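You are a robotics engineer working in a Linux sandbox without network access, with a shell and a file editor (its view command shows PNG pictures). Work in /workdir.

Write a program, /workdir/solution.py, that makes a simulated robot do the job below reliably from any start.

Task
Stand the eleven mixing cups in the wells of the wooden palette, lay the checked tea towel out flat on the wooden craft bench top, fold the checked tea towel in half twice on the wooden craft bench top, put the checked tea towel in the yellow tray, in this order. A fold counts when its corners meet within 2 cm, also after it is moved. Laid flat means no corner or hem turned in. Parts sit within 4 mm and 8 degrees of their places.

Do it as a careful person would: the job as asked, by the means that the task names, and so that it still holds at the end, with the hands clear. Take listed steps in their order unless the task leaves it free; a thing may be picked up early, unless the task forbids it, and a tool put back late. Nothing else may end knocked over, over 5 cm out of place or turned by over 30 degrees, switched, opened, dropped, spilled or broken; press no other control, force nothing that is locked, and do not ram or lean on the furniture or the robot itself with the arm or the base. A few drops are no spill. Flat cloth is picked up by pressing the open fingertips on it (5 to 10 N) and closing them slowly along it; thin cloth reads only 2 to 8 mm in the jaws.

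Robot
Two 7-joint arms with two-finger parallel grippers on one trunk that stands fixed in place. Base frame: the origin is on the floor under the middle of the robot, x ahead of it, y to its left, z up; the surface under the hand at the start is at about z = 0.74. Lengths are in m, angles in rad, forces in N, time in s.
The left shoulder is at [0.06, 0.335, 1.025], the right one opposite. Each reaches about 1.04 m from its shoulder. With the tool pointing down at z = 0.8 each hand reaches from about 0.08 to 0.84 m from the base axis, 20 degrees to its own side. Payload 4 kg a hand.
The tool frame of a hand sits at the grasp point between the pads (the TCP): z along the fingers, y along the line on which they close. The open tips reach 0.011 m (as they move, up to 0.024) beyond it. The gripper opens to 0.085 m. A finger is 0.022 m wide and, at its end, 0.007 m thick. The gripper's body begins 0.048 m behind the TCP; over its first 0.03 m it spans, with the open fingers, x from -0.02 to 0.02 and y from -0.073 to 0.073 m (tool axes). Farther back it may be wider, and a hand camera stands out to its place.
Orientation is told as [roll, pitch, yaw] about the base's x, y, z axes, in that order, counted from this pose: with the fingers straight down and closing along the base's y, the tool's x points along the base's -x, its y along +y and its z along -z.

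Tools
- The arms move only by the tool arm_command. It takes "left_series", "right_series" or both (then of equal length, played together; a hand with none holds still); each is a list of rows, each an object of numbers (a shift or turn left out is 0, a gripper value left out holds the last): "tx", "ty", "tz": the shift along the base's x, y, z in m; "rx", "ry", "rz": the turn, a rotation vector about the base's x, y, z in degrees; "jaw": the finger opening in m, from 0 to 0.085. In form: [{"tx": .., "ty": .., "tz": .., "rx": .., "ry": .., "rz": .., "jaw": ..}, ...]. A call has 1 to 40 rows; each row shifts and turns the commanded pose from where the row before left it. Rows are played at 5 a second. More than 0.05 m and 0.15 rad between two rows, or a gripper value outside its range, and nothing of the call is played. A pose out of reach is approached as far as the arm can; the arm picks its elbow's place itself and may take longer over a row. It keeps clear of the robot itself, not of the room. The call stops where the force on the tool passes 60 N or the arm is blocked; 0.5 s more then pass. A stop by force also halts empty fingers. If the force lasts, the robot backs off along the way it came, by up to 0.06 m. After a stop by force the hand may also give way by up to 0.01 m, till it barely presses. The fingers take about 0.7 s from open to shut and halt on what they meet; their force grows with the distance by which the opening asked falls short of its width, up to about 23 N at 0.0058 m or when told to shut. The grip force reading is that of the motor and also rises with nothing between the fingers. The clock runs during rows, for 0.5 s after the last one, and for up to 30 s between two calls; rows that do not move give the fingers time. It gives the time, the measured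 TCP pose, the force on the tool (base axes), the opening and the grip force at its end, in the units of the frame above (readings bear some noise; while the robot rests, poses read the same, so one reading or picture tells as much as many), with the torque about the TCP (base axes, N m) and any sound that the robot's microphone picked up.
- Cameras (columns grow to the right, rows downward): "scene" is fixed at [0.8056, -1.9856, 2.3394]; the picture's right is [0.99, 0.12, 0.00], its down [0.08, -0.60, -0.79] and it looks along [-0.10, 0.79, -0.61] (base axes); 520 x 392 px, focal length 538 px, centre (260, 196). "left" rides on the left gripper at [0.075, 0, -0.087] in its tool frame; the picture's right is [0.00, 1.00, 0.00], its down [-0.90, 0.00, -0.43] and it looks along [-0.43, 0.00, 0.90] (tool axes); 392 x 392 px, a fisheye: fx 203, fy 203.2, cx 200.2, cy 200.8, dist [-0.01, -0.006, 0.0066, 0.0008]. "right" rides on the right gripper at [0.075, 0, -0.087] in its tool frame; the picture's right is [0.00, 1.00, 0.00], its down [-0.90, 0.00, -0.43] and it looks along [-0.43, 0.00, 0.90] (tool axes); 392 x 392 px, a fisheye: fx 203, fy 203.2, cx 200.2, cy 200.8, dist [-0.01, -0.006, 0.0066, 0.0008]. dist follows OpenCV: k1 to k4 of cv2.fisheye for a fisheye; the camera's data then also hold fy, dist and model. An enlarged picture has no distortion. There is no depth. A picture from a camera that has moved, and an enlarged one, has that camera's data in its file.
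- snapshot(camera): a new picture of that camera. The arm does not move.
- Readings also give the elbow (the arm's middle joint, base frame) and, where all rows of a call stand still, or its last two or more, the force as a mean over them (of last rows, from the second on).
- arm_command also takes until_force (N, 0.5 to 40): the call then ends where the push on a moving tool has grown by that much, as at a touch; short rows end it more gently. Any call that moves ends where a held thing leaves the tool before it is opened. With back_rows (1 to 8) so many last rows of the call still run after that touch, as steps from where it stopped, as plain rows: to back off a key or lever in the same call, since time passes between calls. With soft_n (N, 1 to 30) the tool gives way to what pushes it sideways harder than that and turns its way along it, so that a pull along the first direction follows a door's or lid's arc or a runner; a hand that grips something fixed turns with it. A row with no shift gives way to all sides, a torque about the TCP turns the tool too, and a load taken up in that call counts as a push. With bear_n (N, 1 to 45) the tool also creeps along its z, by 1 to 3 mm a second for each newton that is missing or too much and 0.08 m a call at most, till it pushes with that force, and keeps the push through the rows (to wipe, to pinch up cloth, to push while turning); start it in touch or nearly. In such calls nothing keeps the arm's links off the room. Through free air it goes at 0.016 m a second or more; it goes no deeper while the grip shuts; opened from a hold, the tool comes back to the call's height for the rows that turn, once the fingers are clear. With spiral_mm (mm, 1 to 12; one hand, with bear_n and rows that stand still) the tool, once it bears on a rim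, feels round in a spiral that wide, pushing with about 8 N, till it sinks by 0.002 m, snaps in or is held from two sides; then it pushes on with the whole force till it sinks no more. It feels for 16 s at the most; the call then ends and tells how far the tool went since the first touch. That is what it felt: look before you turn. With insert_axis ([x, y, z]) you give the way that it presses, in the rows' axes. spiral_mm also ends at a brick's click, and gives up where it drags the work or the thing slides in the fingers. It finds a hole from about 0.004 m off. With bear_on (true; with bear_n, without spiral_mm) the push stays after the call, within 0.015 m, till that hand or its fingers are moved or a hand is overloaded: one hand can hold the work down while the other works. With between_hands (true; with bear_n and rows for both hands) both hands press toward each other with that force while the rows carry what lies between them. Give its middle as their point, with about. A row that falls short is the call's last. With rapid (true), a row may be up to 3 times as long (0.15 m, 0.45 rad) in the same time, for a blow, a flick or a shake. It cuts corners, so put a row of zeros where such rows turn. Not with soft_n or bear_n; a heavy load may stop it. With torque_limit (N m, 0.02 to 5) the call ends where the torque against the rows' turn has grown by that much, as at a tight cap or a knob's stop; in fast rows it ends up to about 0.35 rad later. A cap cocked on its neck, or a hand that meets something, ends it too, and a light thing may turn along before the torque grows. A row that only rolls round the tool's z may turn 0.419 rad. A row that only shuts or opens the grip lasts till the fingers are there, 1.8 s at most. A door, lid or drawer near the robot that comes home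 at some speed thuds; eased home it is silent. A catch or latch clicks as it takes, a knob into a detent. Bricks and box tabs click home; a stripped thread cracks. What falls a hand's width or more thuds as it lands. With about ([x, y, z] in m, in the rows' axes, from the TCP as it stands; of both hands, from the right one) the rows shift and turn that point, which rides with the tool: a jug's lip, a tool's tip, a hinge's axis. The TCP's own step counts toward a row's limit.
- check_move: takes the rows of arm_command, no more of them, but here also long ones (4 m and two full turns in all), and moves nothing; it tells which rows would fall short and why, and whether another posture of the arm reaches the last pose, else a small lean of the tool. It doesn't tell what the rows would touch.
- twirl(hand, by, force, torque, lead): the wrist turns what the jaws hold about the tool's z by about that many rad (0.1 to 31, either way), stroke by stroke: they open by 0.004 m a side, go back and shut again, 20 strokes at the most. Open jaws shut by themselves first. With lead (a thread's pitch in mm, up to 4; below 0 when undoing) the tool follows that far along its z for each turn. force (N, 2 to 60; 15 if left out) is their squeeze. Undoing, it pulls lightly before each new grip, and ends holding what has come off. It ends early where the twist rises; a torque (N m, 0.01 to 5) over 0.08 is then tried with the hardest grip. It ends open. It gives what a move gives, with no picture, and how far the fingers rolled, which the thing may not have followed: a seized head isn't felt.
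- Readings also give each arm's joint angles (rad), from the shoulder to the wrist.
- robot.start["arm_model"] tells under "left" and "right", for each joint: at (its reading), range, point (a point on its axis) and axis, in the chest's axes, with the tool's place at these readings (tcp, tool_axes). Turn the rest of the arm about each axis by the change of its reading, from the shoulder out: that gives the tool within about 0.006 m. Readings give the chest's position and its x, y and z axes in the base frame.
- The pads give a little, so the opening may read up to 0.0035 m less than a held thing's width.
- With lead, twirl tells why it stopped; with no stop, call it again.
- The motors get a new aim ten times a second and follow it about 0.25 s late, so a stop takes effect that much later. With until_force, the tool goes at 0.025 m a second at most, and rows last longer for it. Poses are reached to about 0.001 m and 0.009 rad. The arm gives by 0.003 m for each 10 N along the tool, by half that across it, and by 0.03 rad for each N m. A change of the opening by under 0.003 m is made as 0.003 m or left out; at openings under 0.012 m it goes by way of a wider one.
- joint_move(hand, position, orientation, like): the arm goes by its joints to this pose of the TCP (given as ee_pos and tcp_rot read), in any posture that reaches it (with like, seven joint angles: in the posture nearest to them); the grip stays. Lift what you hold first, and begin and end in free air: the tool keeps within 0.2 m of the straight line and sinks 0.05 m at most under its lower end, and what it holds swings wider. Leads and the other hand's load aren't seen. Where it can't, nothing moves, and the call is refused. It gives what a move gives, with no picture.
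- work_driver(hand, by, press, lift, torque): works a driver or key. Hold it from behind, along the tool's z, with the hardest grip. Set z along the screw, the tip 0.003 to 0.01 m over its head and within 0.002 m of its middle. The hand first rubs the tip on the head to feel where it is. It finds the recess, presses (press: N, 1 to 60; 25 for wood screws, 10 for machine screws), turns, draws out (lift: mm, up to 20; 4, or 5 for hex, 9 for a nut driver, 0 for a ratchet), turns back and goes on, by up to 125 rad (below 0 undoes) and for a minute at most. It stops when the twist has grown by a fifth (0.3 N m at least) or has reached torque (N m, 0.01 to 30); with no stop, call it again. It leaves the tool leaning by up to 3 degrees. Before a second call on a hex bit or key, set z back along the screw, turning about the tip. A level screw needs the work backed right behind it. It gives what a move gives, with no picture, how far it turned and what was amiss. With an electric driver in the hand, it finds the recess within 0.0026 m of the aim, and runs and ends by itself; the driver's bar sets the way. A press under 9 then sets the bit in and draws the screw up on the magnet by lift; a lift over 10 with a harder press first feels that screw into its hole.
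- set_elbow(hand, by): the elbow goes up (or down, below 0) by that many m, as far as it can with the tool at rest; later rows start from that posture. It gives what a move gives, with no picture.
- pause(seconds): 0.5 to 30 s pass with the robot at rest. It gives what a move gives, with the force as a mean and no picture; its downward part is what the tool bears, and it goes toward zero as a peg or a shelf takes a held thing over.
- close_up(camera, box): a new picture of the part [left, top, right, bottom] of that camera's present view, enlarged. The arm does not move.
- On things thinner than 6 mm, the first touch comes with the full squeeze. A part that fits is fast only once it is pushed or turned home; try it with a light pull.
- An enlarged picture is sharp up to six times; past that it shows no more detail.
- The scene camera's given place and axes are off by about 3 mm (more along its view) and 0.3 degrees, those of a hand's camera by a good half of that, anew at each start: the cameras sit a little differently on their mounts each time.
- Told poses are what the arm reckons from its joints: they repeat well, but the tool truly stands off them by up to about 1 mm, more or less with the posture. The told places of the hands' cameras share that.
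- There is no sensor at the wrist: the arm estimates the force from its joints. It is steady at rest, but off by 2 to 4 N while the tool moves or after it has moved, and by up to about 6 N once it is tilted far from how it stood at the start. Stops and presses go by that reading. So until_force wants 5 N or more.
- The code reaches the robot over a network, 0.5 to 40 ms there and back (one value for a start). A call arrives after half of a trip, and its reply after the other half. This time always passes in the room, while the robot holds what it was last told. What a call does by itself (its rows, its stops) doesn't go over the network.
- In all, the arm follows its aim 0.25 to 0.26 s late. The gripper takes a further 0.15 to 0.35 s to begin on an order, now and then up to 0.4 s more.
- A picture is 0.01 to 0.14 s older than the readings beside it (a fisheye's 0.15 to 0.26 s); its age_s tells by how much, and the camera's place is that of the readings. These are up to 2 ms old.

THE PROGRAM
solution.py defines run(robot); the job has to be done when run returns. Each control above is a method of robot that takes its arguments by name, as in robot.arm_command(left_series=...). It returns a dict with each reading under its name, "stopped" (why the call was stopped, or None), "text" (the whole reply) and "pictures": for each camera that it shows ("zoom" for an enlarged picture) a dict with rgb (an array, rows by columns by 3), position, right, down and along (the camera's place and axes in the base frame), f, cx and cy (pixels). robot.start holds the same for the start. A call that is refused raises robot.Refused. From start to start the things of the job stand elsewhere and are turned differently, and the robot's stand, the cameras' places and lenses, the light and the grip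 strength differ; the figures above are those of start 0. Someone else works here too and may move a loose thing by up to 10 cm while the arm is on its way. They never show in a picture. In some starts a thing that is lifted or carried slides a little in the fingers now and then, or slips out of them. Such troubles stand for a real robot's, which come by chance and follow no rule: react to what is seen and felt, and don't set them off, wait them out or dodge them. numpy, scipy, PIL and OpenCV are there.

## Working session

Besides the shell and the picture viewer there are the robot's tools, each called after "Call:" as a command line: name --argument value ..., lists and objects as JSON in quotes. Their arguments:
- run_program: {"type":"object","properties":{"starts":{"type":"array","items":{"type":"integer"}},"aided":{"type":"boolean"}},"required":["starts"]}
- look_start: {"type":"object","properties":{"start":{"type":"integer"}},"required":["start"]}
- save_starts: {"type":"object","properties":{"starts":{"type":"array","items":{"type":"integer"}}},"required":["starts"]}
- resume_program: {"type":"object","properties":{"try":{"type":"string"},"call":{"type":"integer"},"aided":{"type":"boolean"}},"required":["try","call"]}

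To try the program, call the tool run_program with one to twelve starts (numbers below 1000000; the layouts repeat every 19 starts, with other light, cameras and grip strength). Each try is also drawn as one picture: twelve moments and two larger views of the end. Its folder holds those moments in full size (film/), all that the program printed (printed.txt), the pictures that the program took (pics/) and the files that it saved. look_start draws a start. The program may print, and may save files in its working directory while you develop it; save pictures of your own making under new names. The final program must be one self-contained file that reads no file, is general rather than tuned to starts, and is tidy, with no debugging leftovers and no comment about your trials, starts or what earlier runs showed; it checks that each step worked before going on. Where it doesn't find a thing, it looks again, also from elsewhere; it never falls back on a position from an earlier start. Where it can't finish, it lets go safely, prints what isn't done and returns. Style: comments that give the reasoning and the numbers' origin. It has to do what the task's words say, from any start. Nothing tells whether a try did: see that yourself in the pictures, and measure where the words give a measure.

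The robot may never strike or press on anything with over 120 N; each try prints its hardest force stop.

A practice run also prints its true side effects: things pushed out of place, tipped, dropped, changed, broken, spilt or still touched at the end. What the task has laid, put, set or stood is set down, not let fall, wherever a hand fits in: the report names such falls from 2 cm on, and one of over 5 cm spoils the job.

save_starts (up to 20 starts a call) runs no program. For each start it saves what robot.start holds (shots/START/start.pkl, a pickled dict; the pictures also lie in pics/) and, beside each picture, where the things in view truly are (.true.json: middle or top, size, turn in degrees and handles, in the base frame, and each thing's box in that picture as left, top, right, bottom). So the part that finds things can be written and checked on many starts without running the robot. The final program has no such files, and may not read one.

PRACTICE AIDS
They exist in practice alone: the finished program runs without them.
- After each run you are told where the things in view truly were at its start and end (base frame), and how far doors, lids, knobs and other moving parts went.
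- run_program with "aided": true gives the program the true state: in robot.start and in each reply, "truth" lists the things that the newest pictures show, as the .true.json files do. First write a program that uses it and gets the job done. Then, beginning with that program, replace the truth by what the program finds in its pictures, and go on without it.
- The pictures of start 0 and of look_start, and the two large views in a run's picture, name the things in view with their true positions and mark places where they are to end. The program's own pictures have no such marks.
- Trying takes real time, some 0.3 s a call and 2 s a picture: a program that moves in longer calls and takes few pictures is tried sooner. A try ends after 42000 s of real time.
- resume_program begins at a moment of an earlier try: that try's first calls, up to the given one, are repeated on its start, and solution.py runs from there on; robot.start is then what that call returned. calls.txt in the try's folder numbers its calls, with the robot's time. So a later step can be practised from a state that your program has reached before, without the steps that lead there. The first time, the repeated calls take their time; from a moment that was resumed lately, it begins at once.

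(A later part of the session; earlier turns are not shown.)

```bash
cd /workdir; cat src/p9*; cat dev/hooks.py; cat dev/y3.py; cat dev/z2.py; cat dev/build.py
```

```text
# ----------------------------------------------------------------------------------------
# The job
# ----------------------------------------------------------------------------------------

LANE_WIDTH = TOWEL_LENGTH + 0.12  # at first there may be as little as 0.26 m


class TowelJob:
    """The tray is slid aside to make room for the flat towel, and put back afterwards."""

    def __init__(self, eyes, board, edge_x):
        self.eyes = eyes
        eyes.arms.move({"right": resting_pose("right", 90)}, rapid=True)
        tray, _ = find_tray(eyes)
        self.lane = Lane(edge_x, board.corners[:, 1].max(), tray)
        self.hands = ClothHands(eyes, self.lane)
        self.tray_home = tray
        spare = max(self.lane.right_y + LANE_WIDTH + TRAY_SIZE[1] / 2 - tray.centre[1], 0)
        self.tray_aside = Rectangle(tray.centre + [0, spare], 0.0, TRAY_SIZE)

    def move_tray(self, goal):
        recover(self.hands, keep=False)
        self.hands.rest("right")
        tray, _ = find_tray(self.eyes, self.lane.tray.centre)
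        self.lane.tray = slide_tray(self.eyes, tray, goal)

    def put_away(self, view):
        beside = [view.box.centre[0], view.edge[:, 1].max() + 0.09 + TRAY_SIZE[1] / 2]
        self.move_tray(Rectangle(np.array(beside), 0.0, TRAY_SIZE))
        put_in_tray(self.hands, self.hands.look(view.centre, 0.3, CLOTH_Z + 3 * LAYER))
        check_in_tray(self.hands)
        self.move_tray(self.tray_home)
        check_in_tray(self.hands)

    def do(self, done):
        """A fold that is amiss cannot be mended: the towel is then spread afresh."""
        hands = self.hands
        for _ in range(6):
            try:
                done.difference_update(STEPS[1:])
                self.move_tray(self.tray_aside)
                view = spread(hands)
                log('FLAT')  # DEV
                done.add(STEPS[1])
                view = fold_again(hands, fold_once(hands, view))
                done.add(STEPS[2])
                self.put_away(view)
                done.add(STEPS[3])
                return
            except Trouble as trouble:
                report(trouble)
        done.discard(STEPS[2])
        self.move_tray(self.tray_home)


STEPS = ("stand the cups in the wells", "lay the towel out flat", "fold the towel twice",
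         "put the towel in the tray")


def run(robot):
    eyes = Eyes(Arms(robot))
    done = set()
    try:
        for hand in reversed(HANDS):
            eyes.arms.go_home(hand)
            eyes.balance(hand)
        eyes.arms.move({"left": resting_pose("left")}, rapid=True)
        cups = CupJob(eyes)
        cups.do()
        dev_cups_result(eyes, cups)  # DEV
        done.add(STEPS[0])
        towel = TowelJob(eyes, cups.board, cups.edge_x)
        DEV['towel'] = towel  # DEV
        towel.do(done)
        towel.hands.rest("left")
        done.discard(STEPS[0])
        cups.do()  # the swinging towel may have brushed one
        dev_cups_result(eyes, cups)  # DEV
        done.add(STEPS[0])
    except Trouble as trouble:
        print(f"Stopping, because {trouble}.")
        log('STOP', trouble)  # DEV
    for step in STEPS:
        print(f"{'Done' if step in done else 'NOT done'}: {step}.")
# ---- dev hooks ----
import time as _time, pickle as _pickle
_T0=_time.time(); _LOG=open('log.txt','a',buffering=1); DEV=dict(t=0,calls=0,truth=[],n=0)
np.set_printoptions(precision=4,suppress=True,linewidth=200,legacy='1.25')
def log(*a):
    print(f"[{DEV['calls']} {DEV['t']:.0f}s {_time.time()-_T0:.0f}r]",*[round(x,4) if isinstance(x,float) else x for x in a],file=_LOG)
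def dev_call(c,args,r):
    DEV['calls']+=1; DEV['t']=r.get('t',DEV['t'])
    if r.get('truth'): DEV['truth']=r['truth']
    x=[f'{k}: {v}' for k,v in r.items() if 'out of reach' in k or 'fall short' in k or 'sound' in k or 'hear' in k]
    if r.get('left_elbow',[0,0])[1]>max(DEV.get('el',0)+0.02,0.40): DEV['el']=r['left_elbow'][1]; log('  ELBOW y',DEV['el'])
    if r['stopped'] or x and c!='set_elbow': log('  !!',c,(r['stopped'] or '')[:110],*[s[:200] for s in x])
def true_thing(name):
    return next((t for t in DEV['truth'] if name in t['name']),None)
def log_towel(tag=''):
    t=true_thing('tea towel')
    if t: log('  TRUE',tag,t['own_corners'],t['lies_open'],t['top_z'])
def dump(tag,**data):
    DEV['n']+=1; _pickle.dump(dict(data,truth=DEV['truth']),open(f"d{DEV['n']:03d}_{tag}.pkl",'wb'))
def show(tag,view,lines=(),texts=()):
    DEV['n']+=1; im=view.rgb[...,::-1].copy()
    px=lambda p: np.round((np.asarray(p)[...,:2]-view.low)[...,::-1]/view.cell).astype(np.int32)
    for pts,col in lines: cv2.polylines(im,[px(pts)],False,col,1,cv2.LINE_AA)
    for p,s in texts:
        for col,th in(((0,0,0),3),((255,255,255),1)): cv2.putText(im,s,tuple(int(v) for v in np.minimum(px(p)+4,[im.shape[1]-8*len(s),im.shape[0]-3])),0,0.45,col,th)
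    cv2.imwrite(f"v{DEV['n']:03d}_{tag}_{DEV['calls']}.jpg",im)
def scene_shot(arms,p,r=0.3):
    if 'sc' not in DEV: DEV['sc']=arms.robot.start['pictures'].get('scene') or arms.call('snapshot',camera='scene')['pictures']['scene']
    c=DEV['sc']; u,v=project(c,p); w=c['f']*r/camera_coordinates(c,p)[2]
    rep=arms.call('close_up',camera='scene',box=[float(x) for x in(max(0,u-w*1.3),max(0,v-w),min(520,u+w*1.3),min(392,v+w))])
    DEV['n']+=1; cv2.imwrite(f"v{DEV['n']:03d}_scene_{DEV['calls']}.jpg",rep['pictures']['zoom']['rgb'][...,::-1])
def hand_shot(arms,h,tag,box=(110,130,290,310)):
    rep=arms.call('close_up',camera=h,box=list(box))
    DEV['n']+=1; cv2.imwrite(f"v{DEV['n']:03d}_{tag}_{DEV['calls']}.jpg",rep['pictures']['zoom']['rgb'][...,::-1])
def dev_towel(view,pictures,lane,tag='towel'):
    dump(tag,pictures=pictures,low=view.low,high=view.xy[-1,-1],edge_x=lane.edge_x); DEV['n']-=1
    C=view.corners; t=true_thing('tea towel')
    L=[([k.point+0.02*k.hems[0],k.point,k.point+0.02*k.hems[1]],(0,160,0) if k.real else (0,255,255)) for k in C]
    L+=[([e.point+0.006*e.hems[1] for e in h.ends],(255,128,0)) for h in view.hems]
    if t: L+=[([np.array(q[:2])+0.004*direction(a) for a in range(0,361,45)],(255,0,0)) for q in t['own_corners']]
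    show(tag,view,L,[(k.point,f'{k.stripes.count(1)}:{k.misfit:.2f}') for k in C if k.misfit<0.45])
    log('look',[(k.point.round(3).tolist(),k.stripes.count(1),round(k.misfit,2)) for k in C if k.misfit<0.45],'hems',list({(id(h.ends[0])):round(h.length/CHECK,1) for h in view.hems[::-1]}.values())); log_towel()
import os as _os
START=int(__import__('re').findall(r'start(\d+)',_os.getcwd())[0]) if 'start' in _os.getcwd() else -1
RNG=np.random.default_rng(abs(START))
class OutOfTime(Exception): pass
def dev_budget():
    if _time.time()-_T0>DEV.get('budget',1e9): raise OutOfTime()
def true_cups(): return [t for t in DEV['truth'] if 'mixing' in t['name']]
def dev_true_cup(cup):
    T=sorted(true_cups(),key=lambda t:np.linalg.norm(t['centre']-cup.centre))
    if T: log('  ERR',((cup.centre-T[0]['centre'])*1000).round(1),round(cup.tilt),T[0]['tilt'])
def dev_gap(view,body,box):
    t=true_thing('tea towel'); g=None
    if t:
        C=np.array(t['own_corners']); D=np.linalg.norm(C[:,None]-C,axis=-1)*1000; g=np.sort(D[np.triu_indices(4,1)]).round()[[0,1] if view.share>0.4 else [0,2,5]]
    log('RESULT',g,'share',round(view.share,3),'body',(body*1000).round(),'box',(box*1000).round())
def dev_cups_result(eyes,cups):
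    if not DEV['truth']: return log('CUPS done')
    eyes.snapshot('right'); tp=true_thing('palette')
    W=well_centres(Rectangle(np.array(tp['centre'][:2]),tp['yaw'],PALETTE_SIZE) if tp else cups.palette); T=true_cups()
    log('CUPS',len(T),bool(tp),max(np.linalg.norm(t['centre'][:2]-W,axis=1).min() for t in T),sorted({t['centre'][2] for t in T}),max(t['tilt'] for t in T))
OPT=dict(w2=[0.08],tilt3=[35],depth3=[0.04],lay=[0,2,3],heap=[0.1],tilt1=[20],tilt2=[40])
def dev_choice(k):
    o=OPT[k]; v=o[RNG.integers(len(o))]
    if len(o)>1: log('  VARIANT',k,v)
    return v

_run=run
def run(robot):
    import traceback
    DEV['budget']=BUDGET
    try:
        _run(robot); log('JOB END')
        while _time.time()-_T0<BUDGET-1200: DEV['towel'].do(set())
    except OutOfTime: log('END budget')
    except Exception: log('CRASH',traceback.format_exc()); raise
BUDGET=4200

_dc=dev_call
def dev_call(c,args,r):
    _dc(c,args,r)
    if c in('arm_command','joint_move','set_elbow') and ('left_series' in args or args.get('hand')=='left'):
        log(c,len(args.get('left_series',[])),'rapid' in args,'right_series' in args,np.round(r['left_ee_pos'],2),np.round(r['left_elbow'],2),np.round(r['left_joint angles'],2))
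def run(robot):
    eyes=Eyes(Arms(robot)); arms=eyes.arms
    for h in HANDS[::-1]: arms.go_home(h); eyes.balance(h)
    arms.move({"left": resting_pose("left")}, rapid=True)
    board,view=find_board(eyes)
    job=TowelJob(eyes,board,near_edge(view)); job.move_tray(job.tray_aside)
    for k in range(3):
        for p,hd in(([0.42,0.3,1.03],-90),([0.55,0.1,0.9],-45),([0.5,0.3,1.08],0)):
            if arms.readings['left_elbow'][1]>0.44: arms.call('set_elbow',hand='left',by=0.1)
            arms.move({'left':tool_pose(p,hd)},rapid=k!=1)
import sys,glob
parts=[open(f).read().strip('\n') for f in sorted(glob.glob('/workdir/src/p*.py'))]
s='\n\n\n'.join(parts)+'\n'
if sys.argv[1:]==['final']:
    s=''.join(l for l in s.splitlines(True) if not l.rstrip().endswith('# DEV'))
else:
    open('/workdir/dev/sol.py','w').write(s+open('/workdir/dev/hooks.py').read().replace("open('log.txt','a',buffering=1)","__import__('sys').stdout"))
    s+=open('/workdir/dev/hooks.py').read()+''.join(open(f).read() for f in sys.argv[1:])
compile(s,'solution.py','exec')
open('/workdir/solution.py','w').write(s)
```

```bash
cd /workdir; cat src/p6*; cat src/p2*
```

```text
# ----------------------------------------------------------------------------------------
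# Seeing the towel
#
# It measures 8 x 6 checks. A pink stripe runs along two sides of every check, and stripes
# are red where they cross. So one corner has a stripe along both its hems, the opposite
# one along neither, and the other two along one hem each.
# ----------------------------------------------------------------------------------------

CHECK, STRIPE = 0.0488, 0.0145
TOWEL_LENGTH, TOWEL_WIDTH = 8 * CHECK, 6 * CHECK
TOWEL_DIAGONAL = np.hypot(TOWEL_LENGTH, TOWEL_WIDTH)
LAYER = 0.002
CLOTH_Z = BENCH_Z + LAYER
# The pattern's misfit is 0.06 to 0.13 at a flat corner and up to 0.2 at a wavy one. Where a
# fold only looks like a corner, it is 0.22 or more.
REAL_MISFIT = 0.21


def stripe_at(distance):
    """1 on a stripe and 0 off it, at this distance from a striped hem; blurred like a picture."""
    off_middle = np.abs(wrap(distance - STRIPE / 2, period=CHECK))
    return np.clip(0.5 + (STRIPE / 2 - off_middle) / 0.004, 0.0, 1.0)


@dataclass
class Corner:
    """A point that juts out of the towel's outline."""
    point: np.ndarray
    hems: np.ndarray  # unit vectors along its two sides
    stripes: tuple    # for each, 1 if it sets out across a stripe, and -1 if across white
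    misfit: float     # how unlike a real, flat corner it looks

    @property
    def real(self):
        return self.misfit < REAL_MISFIT

    @property
    def inward(self):
        return unit(self.hems.sum(axis=0))

    def facing(self, point):
        """The same corner, with that hem first which leads towards a point."""
        order = 1 if (self.hems[0] - self.hems[1]) @ (point - self.point) > 0 else -1
        return Corner(self.point, self.hems[::order], self.stripes[::order], self.misfit)


@dataclass
class Hem:
    """A stretch of hem by which the towel can be lifted."""
    ends: tuple  # as corners that face each other; the first one is real
    length: float

    @property
    def flat(self):
        return self.ends[1].real


class TowelView(TopView):
    """A top view with the towel picked out."""

    def __init__(self, pictures, low, high, edge_x, z=CLOTH_Z):
        super().__init__(pictures, low, high, z, 0.001)
        usable = self.seen & (self.xy[..., 0] > edge_x)
        usable &= self.brightness > np.median(self.brightness[usable]) - 0.95  # no grippers
        # Wood is no more red than yellow; the squares are by 0.8, or by 0.5 when blurred.
        squares = opened(usable & (self.redness - self.yellowness > 0.35), 2)
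        if self.area(squares) < STRIPE ** 2:
            raise Trouble("the towel is not in sight")
        # The cloth next to the red squares shows what its colours are in this light.
        beside = usable & (cv2.dilate(squares.astype(np.uint8), disc(12)) > 0)
        beside &= ~squares
        cloth_level = np.percentile(self.yellowness[beside], 35)
        paleness = np.clip((cloth_level + 0.16 - self.yellowness) / 0.12, 0.0, 1.0)
        pale = usable & (paleness > 0.5)
        pale &= self.redness > np.percentile(self.redness[beside & pale], 15) - 0.17  # not green
        pale = opened(pale | squares, 2)
        self.cloth = ndimage.binary_fill_holes(largest_part(closed(pale, 2), squares))
        self.bare = usable & (paleness < 0.5)
        self.cover = cv2.GaussianBlur(np.float32(~self.bare | self.cloth), (0, 0), 1.5)
        # 0 for white, 1 for pink and 2 for red: the number of stripes at each place.
        white = np.percentile(self.redness[self.cloth], 25)
        self.stripes = np.interp(self.redness - white, [0.0, 0.165, 0.8], [0, 1, 2])
        self.edge = self.outline(self.cloth)
        self.centre = self.xy[self.cloth].mean(axis=0)
        self.cut_off = self.sample(ndimage.distance_transform_edt(self.seen), self.edge) < 6

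    @cached_property
    def corners(self):
        """The sharp points of the outline, those most like a real corner first."""
        edge = ndimage.gaussian_filter1d(self.edge, 2.0, axis=0, mode="wrap")
        ahead, behind = np.roll(edge, -18, axis=0) - edge, np.roll(edge, 18, axis=0) - edge
        angles = np.degrees(np.arctan2(cross(ahead.T, behind.T), (ahead * behind).sum(axis=1)))
        angles %= 360
        sharpest = angles == ndimage.minimum_filter1d(angles, 25, mode="wrap")
        sharpest &= ~self.cut_off
        found = [self.match_corner(edge[i], bearing(ahead[i]), bearing(ahead[i]) + angles[i])
                 for i in np.flatnonzero(sharpest & (angles < max(135, angles.min() + 15)))]
        if not found:
            raise Trouble("no tip of the towel shows")
        return sorted(found, key=lambda corner: corner.misfit)

    def match_pattern(self, guess, u, v, depth, phase=0.0):
        """Fit a patch of the pattern, and any bare bench beside it, near a guess. Its points
        lie u and v along the guess's hems, and `depth` inside the cloth's edge."""
        on_cloth, by_hem = depth > 0.002, (depth < 0.01) & (u + v < 0.045) & (depth.min() < 0)
        cover = np.clip(0.5 + depth[by_hem] / 0.004, 0.0, 1.0)
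        pattern = stripe_at(guess.stripes[0] * (u + phase)) + stripe_at(guess.stripes[1] * v)

        def placed(fit):
            hems = direction([bearing(hem) for hem in guess.hems] + fit[2:4]).T
            return guess.point + fit[:2], hems

        def misfits(fit):
            point, hems = placed(fit)
            xy = point + (np.stack([u, v], axis=1) * (1 + fit[4:])) @ hems
            return np.concatenate([
                (self.sample(self.stripes, xy) - pattern)[on_cloth] / np.sqrt(on_cloth.sum()),
                (self.sample(self.cover, xy[by_hem]) - cover) / np.sqrt(2 * by_hem.sum() + 1),
                # Cloth shears and wrinkles a little, but hardly stretches.
                [0.4 * hems[0] @ hems[1], *fit[4:]]])

        best = least_squares(misfits, np.zeros(6), x_scale=[0.002, 0.002, 4, 4, 0.05, 0.05],
                             max_nfev=20, ftol=1e-3)
        return Corner(*placed(best.x), guess.stripes, float(np.linalg.norm(best.fun)))

    def match_corner(self, point, first, second):
        """The kind of corner that best fits a point of the outline whose sides run at these
        bearings."""
        u, v = np.mgrid[-0.009:0.075:0.003, -0.009:0.075:0.003]
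        u, v = u[u + v < 0.105], v[u + v < 0.105]
        square = direction((first + second) / 2 + np.array([-45, 45])).T
        corner = min((self.match_pattern(Corner(point, square, stripes, 0), u, v, np.minimum(u, v))
                      for stripes in itertools.product((1, -1), repeat=2)),
                     key=lambda match: match.misfit)
        # The pattern fits a corner whose very tip is turned in, but the outline stops short.
        corner.misfit += 15 * max(np.linalg.norm(self.edge - corner.point, axis=1).min() - 0.005, 0)
        if not corner.real:
            corner.point, corner.hems = point, direction([first, second]).T
        return corner

    def follow_hem(self, corner):
        """Follow a real corner's first hem, half a check at a time, as far as the pattern fits,
        and yield the stretches that end beside the bare bench. If nothing lies across the hem,
        the one to the crumpled tip at its other end comes last."""
        u, v = (grid.ravel() for grid in np.mgrid[-0.058:-0.003:0.003, 0.003:0.058:0.003])
        length, stride = 1.5 * CHECK, CHECK / 2
        end = replace(corner, point=corner.point + length * corner.hems[0])
        while length < TOWEL_LENGTH - stride / 2:
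            guess = replace(end, point=end.point + stride * end.hems[0])
            match = self.match_pattern(guess, u, v, v, length + stride)
            if match.misfit > 0.3 or np.linalg.norm(match.point - guess.point) > 0.008:
                break
            end, length = match, length + stride
            beside, within = [[-0.005, -0.01], [-0.03, -0.01]], [[-0.006, 0.006]]
            if end.real and self.is_bare(end.point + beside @ end.hems) \
                    and not self.is_bare(end.point + within @ end.hems):
                yield Hem((corner, replace(end, hems=end.hems * [[-1], [1]])), length)
        for tip in self.corners:
            chord = tip.point - corner.point
            distance = np.linalg.norm(chord)
            if not tip.real and length < distance < TOWEL_LENGTH + 0.02 \
                    and chord @ corner.hems[0] > distance * np.cos(np.radians(14)):
                beside = np.linspace(corner.point, tip.point, 10) - 0.02 * corner.hems[1]
                if length > 0.6 * distance or self.is_bare(beside):
                    yield Hem((corner, tip), distance)

    def hem_middle(self, first, second):
        """The middle of the hem between two corners, by the pattern: a wrinkle displaces it."""
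        better, other = sorted((first, second), key=lambda corner: corner.misfit)
        guess = replace(better.facing(other.point), point=(first.point + second.point) / 2)
        u, v = (grid.ravel() for grid in np.mgrid[-0.04:0.04:0.003, 0.004:0.07:0.003])
        match = self.match_pattern(guess, u, v, v)  # half a hem is a whole number of checks
        log('  middle', match.point - guess.point, match.misfit)  # DEV
        return match.point if match.real else guess.point

    @cached_property
    def box(self):
        return Rectangle.around(self.edge)

    @cached_property
    def outer_corners(self):
        """The corners nearest to those of the box: near right, far right, far left, near left."""
        points = sorted(self.box.corners, key=lambda point: bearing(point - self.box.centre))
        return [min(self.corners, key=lambda corner, point=point: np.linalg.norm(corner.point - point))
                for point in points]

    @property
    def share(self):
        """How much of the towel's area it covers."""
        return self.area(self.cloth) / (TOWEL_LENGTH * TOWEL_WIDTH)

    def is_bare(self, points):
        return self.sample(self.cover, points).mean() < 0.25

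    @cached_property
    def hems(self):
        """The best first: a whole hem, else the longest; a crumpled end counts against it."""
        def merit(hem):
            end = hem.ends[1]
            whole = hem.flat and self.is_bare(end.point + [[-0.01, 0.01], [-0.01, 0.03]] @ end.hems)
            return hem.length + CHECK * (hem.flat + 2 * whole - hem.flat * (hem.ends[0].misfit + end.misfit))

        found = [hem for corner in self.corners if corner.real for along in corner.hems
                 for hem in self.follow_hem(corner.facing(corner.point + along))]
        return sorted(found, key=merit, reverse=True)
# ----------------------------------------------------------------------------------------
# Cameras and top views
# ----------------------------------------------------------------------------------------

WOOD_COLOUR = np.array([0.10, 0.18])  # the bench's redness and yellowness, if grey has none


def camera_coordinates(picture, points):
    offset = np.asarray(points, float) - picture["position"]
    return offset @ picture["right"], offset @ picture["down"], offset @ picture["along"]


def project(picture, points):
    """Pixel (column, row) of points in the base frame."""
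    x, y, z = camera_coordinates(picture, points)
    if picture.get("model") == "fisheye":
        radius = np.hypot(x, y) + 1e-12
        angle = np.arctan2(radius, z)
        scale = angle * np.polyval([*picture["dist"][::-1], 1.0], angle ** 2) / radius
    else:
        scale = 1.0 / np.maximum(z, 1e-6)
    return np.stack([picture["cx"] + picture["f"] * x * scale,
                     picture["cy"] + picture.get("fy", picture["f"]) * y * scale], axis=-1)


def along_ray(eye, points, z):
    """Where the lines of sight to these points pass a height."""
    return eye + (points - eye) * (eye[2] - z) / (eye[2] - points[..., 2:])


def colours(rgb, cast, blur=0.8):
    """Redness log(R/G), yellowness log(G/B) and log brightness. Ratios are the same in sun
    and shade, and a camera's colour cast only adds a constant to them."""
    logs = np.log(cv2.GaussianBlur(rgb.astype(np.float32), (0, 0), blur) + 4.0)
    ratios = -np.diff(logs) - np.float32(cast)
    return ratios[..., 0], ratios[..., 1], logs.max(axis=-1)


def disc(radius):
    size = 2 * max(1, round(radius)) + 1
    return cv2.getStructuringElement(cv2.MORPH_ELLIPSE, (size, size))


def opened(mask, radius):
    return cv2.morphologyEx(mask.astype(np.uint8), cv2.MORPH_OPEN, disc(radius)) > 0


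def closed(mask, radius):
    return cv2.morphologyEx(mask.astype(np.uint8), cv2.MORPH_CLOSE, disc(radius)) > 0


def largest_part(mask, weight=None):
    """The connected part of a mask that is biggest, or that holds most of `weight`."""
    labels, count = ndimage.label(mask)
    sizes = ndimage.sum(mask if weight is None else weight, labels, range(1, count + 1))
    return labels == 1 + np.argmax(sizes) if count else mask


class TopView:
    """Hand camera pictures projected onto a level plane: rows run along x, columns along y.
    Where pictures overlap, the later one wins."""

    def __init__(self, pictures, low, high, z, cell):
        self.low, self.z, self.cell = np.asarray(low, float), z, cell
        self.eye = np.asarray(pictures[-1]["position"])
        axes = [np.arange(a, b, cell) for a, b in zip(low, high)]
        self.xy = np.stack(np.meshgrid(*axes, indexing="ij"), axis=-1)
        points = at_height(self.xy, z)
        self.rgb = np.zeros(points.shape, np.uint8)
        self.seen = np.zeros(points.shape[:2], bool)
        for picture in pictures:
            pixels = project(picture, points).astype(np.float32)
            x, y, along = camera_coordinates(picture, points)
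            # The hand's own fingers begin 7 degrees below the lens axis, and the fisheye's
            # image circle ends 59 degrees from it.
            good = (y < 0.12 * along) & (np.hypot(x, y) < 1.65 * along)
            good &= np.all((pixels >= 0) & (pixels <= picture["rgb"].shape[0] - 1), axis=-1)
            self.rgb[good] = cv2.remap(picture["rgb"], pixels, None, cv2.INTER_LINEAR)[good]
            self.seen |= good
        self.redness, self.yellowness, self.brightness = colours(self.rgb, pictures[-1]["cast"])

    def sample(self, layer, xy):
        """A layer's values at points of the plane."""
        index = np.moveaxis((np.asarray(xy) - self.low) / self.cell, -1, 0)
        return ndimage.map_coordinates(layer, index, output=float, order=1, mode="nearest")

    def outline(self, mask):
        """The longest outline in a mask, counter-clockwise, a point for each cell."""
        contours, _ = cv2.findContours(mask.astype(np.uint8), cv2.RETR_EXTERNAL,
                                       cv2.CHAIN_APPROX_NONE)
        return self.low + self.cell * max(contours, key=len)[:, 0, ::-1]

    def area(self, mask):
        return np.count_nonzero(mask) * self.cell ** 2

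    def at_level(self, xy, z):
        """Where something that shows at a point of this plane is, if its height is z."""
        return along_ray(self.eye, at_height(xy, self.z), z)[..., :2]


class Eyes:
    """The hand cameras."""

    def __init__(self, arms):
        self.arms = arms
        self.mount_error = {hand: np.zeros(3) for hand in HANDS}  # in the tool frame
        self.cast = {hand: np.zeros(2) for hand in HANDS}
        self.last = {}  # each camera's last snapshot, and the pose that it was taken at

    def balance(self, hand):
        """Find the colour cast, of up to 0.1, while the hand looks down on the bench: most of
        what is a little red and yellow there is the bench itself."""
        x, y = self.arms.pose(hand)[:2]
        view = TopView([self.snapshot(hand)], (x - 0.05, y - 0.4), (x + 0.4, y + 0.4), BENCH_Z, 0.004)
        warm = view.seen & (view.redness > 0) & (view.yellowness > 0.1) & (view.yellowness < 0.45)
        self.cast[hand] += np.median([view.redness[warm], view.yellowness[warm]], axis=1) - WOOD_COLOUR
        log('cast', hand, self.cast[hand])  # DEV

    def corrected(self, hand, picture):
        error = tool_axes(self.arms.pose(hand)) @ self.mount_error[hand]
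        return dict(picture, position=np.asarray(picture["position"]) - error, cast=self.cast[hand])

    def snapshot(self, hand):
        self.arms.settle()
        picture = self.corrected(hand, self.arms.call("snapshot", camera=hand)["pictures"][hand])
        self.last[hand] = picture, self.arms.pose(hand)
        return picture

    def close_up(self, hand, low, high, z):
        """An enlarged picture of a level rectangle. The camera rides on the tool, so any
        earlier snapshot tells where in the present view that lies."""
        self.arms.settle()
        (picture, then), now = self.last[hand], self.arms.pose(hand)
        corners = at_height(list(itertools.product(*zip(low, high))), z)
        in_tool = (corners - now[:3]) @ tool_axes(now)
        pixels = project(picture, then[:3] + in_tool @ tool_axes(then).T)
        size = picture["rgb"].shape[0]
        first = np.clip(pixels.min(axis=0), 0, size - 20)
        last = np.clip(pixels.max(axis=0), first + 20, size)
        reply = self.arms.call("close_up", camera=hand, box=[*first.tolist(), *last.tolist()])
        return self.corrected(hand, reply["pictures"]["zoom"])

    def tiles(self, hand, low, high, z, count=2):
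        """Close-ups that cover a level rectangle in count x count parts."""
        size = np.subtract(high, low) / count
        return [self.close_up(hand, low + size * tile, low + size * tile + size, z)
                for tile in itertools.product(range(count), repeat=2)]


def viewing_pose(hand, xy, height, heading=0.0):
    """The pose with the camera this high above a point of the bench. With the fingers down
    it sees 31 degrees to either side along the heading, and far more across it."""
    return reaching_pose(hand, at_height(xy, BENCH_Z + height), heading, CAMERA_IN_TOOL)


def resting_pose(hand, heading=0.0):
    """Out of the other hand's way and sight."""
    return tool_pose([0.42, 0.34 if hand == "left" else -0.42, 1.03], heading)
```

```bash
cd /workdir; cat src/p3*; cat dev/ed.py; cat dev/brief.py; cat dev/gaps.py; cat dev/last.sh; cat dev/flow.py
```

```text
# ----------------------------------------------------------------------------------------
# The bench, the green board and the tray. Their sizes are measured, their places are not
# known beforehand.
# ----------------------------------------------------------------------------------------

BOARD_SIZE, BOARD_Z = (0.35, 0.27), BENCH_Z + 0.011
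TRAY_SIZE, TRAY_FLOOR_Z, TRAY_RIM_Z = (0.27, 0.22), BENCH_Z + 0.004, BENCH_Z + 0.024
TRAY_YELLOWNESS = 0.55  # the tray's is above 0.65, the woods' below 0.45 even in the shade


@dataclass
class Rectangle:
    centre: np.ndarray
    angle: float  # of the long side
    size: tuple

    @classmethod
    def around(cls, points):
        centre, size, angle = cv2.minAreaRect(np.asarray(points, np.float32) * 1000)
        if size[0] < size[1]:
            size, angle = size[::-1], angle + 90
        return cls(np.array(centre) / 1000, wrap(angle, period=180), tuple(np.array(size) / 1000))

    @property
    def axes(self):
        return np.array([direction(self.angle), direction(self.angle + 90)])

    @property
    def corners(self):
        signs = np.array([[-1, -1], [1, -1], [1, 1], [-1, 1]])
        return self.centre + (signs * self.size / 2) @ self.axes

    @property
    def leftward(self):
        """Its axis that is nearest to the base's y, and its length along that."""
        side = np.argmax(np.abs(self.axes[:, 1]))
        return self.axes[side] * np.sign(self.axes[side, 1]), self.size[side]

    def outside(self, xy):
        """How far points lie beyond the sides; negative inside."""
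        local = (np.asarray(xy)[..., :2] - self.centre) @ self.axes.T
        return np.max(np.abs(local) - np.array(self.size) / 2, axis=-1)


def board_mask(view):
    """The board has a redness of -0.23, and everything else on the bench none or more."""
    green = opened(view.seen & (view.redness < -0.12) & (view.yellowness > 0.0), 1)
    return largest_part(closed(green, 0.02 / view.cell))


def tray_mask(view):
    yellow = view.seen & (view.yellowness > TRAY_YELLOWNESS) & (view.redness < 0.4)
    return ndimage.binary_fill_holes(largest_part(opened(yellow, 2)))


def find_rectangle(eyes, hand, name, mask_of, size, z, near=None):
    """Find a coloured rectangle of known size: look, move over what shows of it and look
    again until it shows whole. Where nothing shows, the hand searches its side of the bench."""
    side = SIDE[hand]
    search = [(0.48, 0.33 * side), (0.48, 0.05 * side), (0.62, 0.33 * side), (0.40, 0.45 * side)]
    spot = search.pop(0) if near is None else near
    for _ in range(8):
        eyes.arms.move({hand: viewing_pose(hand, spot, 0.43)}, jaw=JAW_MAX, rapid=True)
        view = TopView([eyes.snapshot(hand)], np.subtract(spot, (0.3, 0.45)),
                       np.add(spot, (0.3, 0.45)), z, 0.0015)
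        mask = mask_of(view)
        if view.area(mask) > 0.1 * size[0] * size[1]:
            found = Rectangle.around(view.outline(mask))
            log(name, found)  # DEV
            whole = np.abs(np.subtract(found.size, size)).max() < 0.02
            if whole and np.linalg.norm(found.centre - spot) < 0.06:
                return Rectangle(found.centre, found.angle, size), view
            if np.linalg.norm(found.centre - spot) > 0.01:
                spot = found.centre
                continue
        if not search:
            break
        spot = search.pop(0)
    raise Trouble(f"the {name} was not found")


def find_board(eyes, near=None):
    return find_rectangle(eyes, "right", "green board", board_mask, BOARD_SIZE, BOARD_Z, near)


def find_tray(eyes, near=None):
    return find_rectangle(eyes, "left", "yellow tray", tray_mask, TRAY_SIZE, TRAY_RIM_Z, near)


def near_edge(view):
    """The least x of the bench top in a view; the floor before it is grey."""
    wood = view.seen & (view.yellowness > WOOD_COLOUR[1] / 2) & (view.redness > 0.03)
    xy = view.at_level(view.xy[opened(wood, 0.006 / view.cell)], BENCH_Z)
    return np.percentile(xy[:, 0], 0.5)


def follow_tray(eyes, tray):
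    """Where the tray is now, from as much of it as the left hand sees from where it stands:
    somebody may have moved it while the arm was on its way."""
    view = TopView([eyes.snapshot("left")], tray.centre - 0.3, tray.centre + 0.3, TRAY_RIM_Z, 0.003)
    uncovered = view.seen & (view.yellowness > WOOD_COLOUR[1] - 0.05)
    xy, yellow = view.xy[uncovered], view.yellowness[uncovered] > TRAY_YELLOWNESS
    before = np.array([*tray.centre, tray.angle])

    def agreement(fit):
        inside = np.clip(0.5 - Rectangle(fit[:2], fit[2], TRAY_SIZE).outside(xy) / 0.01, 0, 1)
        # What the picture does not decide stays as it was.
        return -np.abs(inside - yellow).sum() - np.abs(fit - before) @ [1000, 1000, 2]

    fit = climb(agreement, before, [0.03, 0.03, 5])
    log('follow tray', fit - before)  # DEV
    return Rectangle(fit[:2], fit[2], TRAY_SIZE) if np.linalg.norm(fit[:2] - tray.centre) > 0.012 else tray


def wall_grip(tray):
    """The pose that holds the tray by the middle of its right-hand wall, which is 3 mm thick."""
    leftward, breadth = tray.leftward
    wall = tray.centre - (breadth / 2 - 0.002) * leftward
    return tool_pose(at_height(wall, TRAY_FLOOR_Z + 0.009), bearing(leftward) - 90, offset=SHUT_TIP)


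def slide_tray(eyes, tray, goal):
    """Slide the tray on to the rectangle `goal`, and return where it is then seen."""
    arms = eyes.arms
    for _ in range(5):
        grip = wall_grip(tray)
        if np.linalg.norm(tray.centre - goal.centre) < 0.012 and abs(grip - wall_grip(goal))[3] < 4:
            return tray
        arms.move({"left": shifted(grip, z=0.07)}, jaw=0.024, rapid=True)
        if follow_tray(eyes, tray) is tray:
            arms.move({"left": shifted(grip, z=0.02)})
            if arms.move({"left": grip}, until_force=10):
                arms.set_jaws(["left"], 0, 0, 0)
                if 0.001 < arms.opening("left") < 0.006:
                    arms.move({"left": wall_grip(goal)}, step=0.02)
                arms.set_jaws(["left"], 0.02)
        arms.shift(["left"], z=0.07)
        tray, _ = find_tray(eyes, goal.centre)
    raise Trouble("the tray did not slide to where it should")
def sub(f,*pairs):
    import glob
    f=glob.glob('/workdir/src/'+f+'*')[0] if not f.startswith('dev') else '/workdir/'+f; s=open(f).read()
    for a,b in zip(pairs[::2],pairs[1::2]):
        if isinstance(a,tuple):
            assert s.count(a[0])==1,(f,a[0],s.count(a[0])); i=s.index(a[0]); j=s.index(a[1],i+1) if a[1] else len(s); s=s[:i]+b+s[j:]
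        else:
            assert s.count(a)==1,(f,a,s.count(a)); s=s.replace(a,b)
    open(f,'w').write(s)
import sys,re,glob
for d in sorted(glob.glob(f'/workdir/runs/{sys.argv[1]}_*'),key=lambda d:int(re.findall(r'start(\d+)',d)[0])):
    out=[]
    for l in open(d+'/log.txt'):
        m=re.match(r'\[(\d+) (\d+)s (\d+)r\] +(.*)',l)
        if not m: continue
        c,t,r,x=m.groups()
        if x.startswith('=='): out.append(f"|{c} "+re.sub(r' Rectangle.*','',x[3:]))
        elif x.startswith('pinched'): out.append('p'+'/'.join(f'{float(w)*1000:.1f}' for w in re.findall(r'\]\), ([\d.e-]+), array',x)))
        elif x.startswith('stretched'): out.append('s'+x.split()[1][:5])
        elif x.startswith('TROUBLE'): out.append(f'!!{c} '+re.sub(r'stopped in |; the commanded.*|the | hand','',x[8:])[:int(sys.argv[2]) if sys.argv[2:] else 60])
        elif x.startswith(('FLAT','END','DONE','RESULT')): out.append(x[:90])
    print(d.split('start')[1],' '.join(out),f'[{t}s {r}r]')
# corner offsets (mm) from their mean at each RESULT, with z
import sys,glob,numpy as np
np.set_printoptions(linewidth=200,suppress=True,legacy='1.25')
for d in sorted(sum((glob.glob(f'/workdir/runs/{r}_start*') for r in sys.argv[1:]),[])):
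    mode=''
    for l in open(d+'/log.txt'):
        b=l.split('] ',1)[-1].strip()
        if b.startswith('== '): mode=b[3:9]
        if b.startswith('TRUE'): C=np.array(eval(b[b.index('[['):b.index(']]')+2]))
        if b.startswith('RESULT'):
            if mode=='fold 1':
                P=[(0,3),(1,2)] if np.linalg.norm(C[0]-C[3])<np.linalg.norm(C[0]-C[1]) else [(0,1),(3,2)]
                P=sorted([sorted(p,key=lambda k:C[k,2]) for p in P],key=lambda p:C[p[0],1])
                print(d[-12:],mode,*[(((C[b_]-C[a])*1000).round().astype(int).tolist(),round((C[a,2]-.741)*1000)) for a,b_ in P])
            else:
                S=C[np.argsort(C[:,2])]; print(d[-12:],mode,((S-[*S[0,:2],.741])*1000).round().astype(int).tolist(),b[7:22])
d=$(ls -d /workdir/runs/* | tail -1); date; echo $d; cut -c1-${W:-200} $d/log.txt | grep -v "yellow tray\|follow\|elbow"; python3 /workdir/dev/flow.py ${1:-0.9} $d/v*.jpg
# flow montage: python3 dev/flow.py scale files... (keeps metric scale; a '/' argument starts a new row)
import sys,cv2,numpy as np,os
def flow(items,out='/workdir/view/m.jpg',W=1900):
    rows=[[]]
    for it in items:
        if it is None: rows.append([]); continue
        if sum(i.shape[1]+2 for i in rows[-1])+it.shape[1]>W: rows.append([])
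        rows[-1].append(it)
    rows=[r for r in rows if r]; M=np.zeros((sum(max(i.shape[0] for i in r)+2 for r in rows),max(sum(i.shape[1]+2 for i in r) for r in rows),3),np.uint8); y=0
    for r in rows:
        x=0
        for i in r: M[y:y+i.shape[0],x:x+i.shape[1]]=i; x+=i.shape[1]+2
        y+=max(i.shape[0] for i in r)+2
    cv2.imwrite(out,M,[cv2.IMWRITE_JPEG_QUALITY,90]); print(M.shape)
if __name__=='__main__':
    k=float(sys.argv[1]); items=[]
    for f in sys.argv[2:]:
        if f=='/': items.append(None); continue
        i=cv2.imread(f)
        if i is None: continue
        i=cv2.resize(i,None,fx=k,fy=k,interpolation=cv2.INTER_AREA); s=f.split('start')[-1].split('/')[0]+':'+os.path.basename(f)[:-4].split('_')[-1]
        for c,t in(((0,0,0),3),((0,255,0),1)): cv2.putText(i,s,(2,12),0,0.45,c,t)
        items.append(i)
    flow(items)
```

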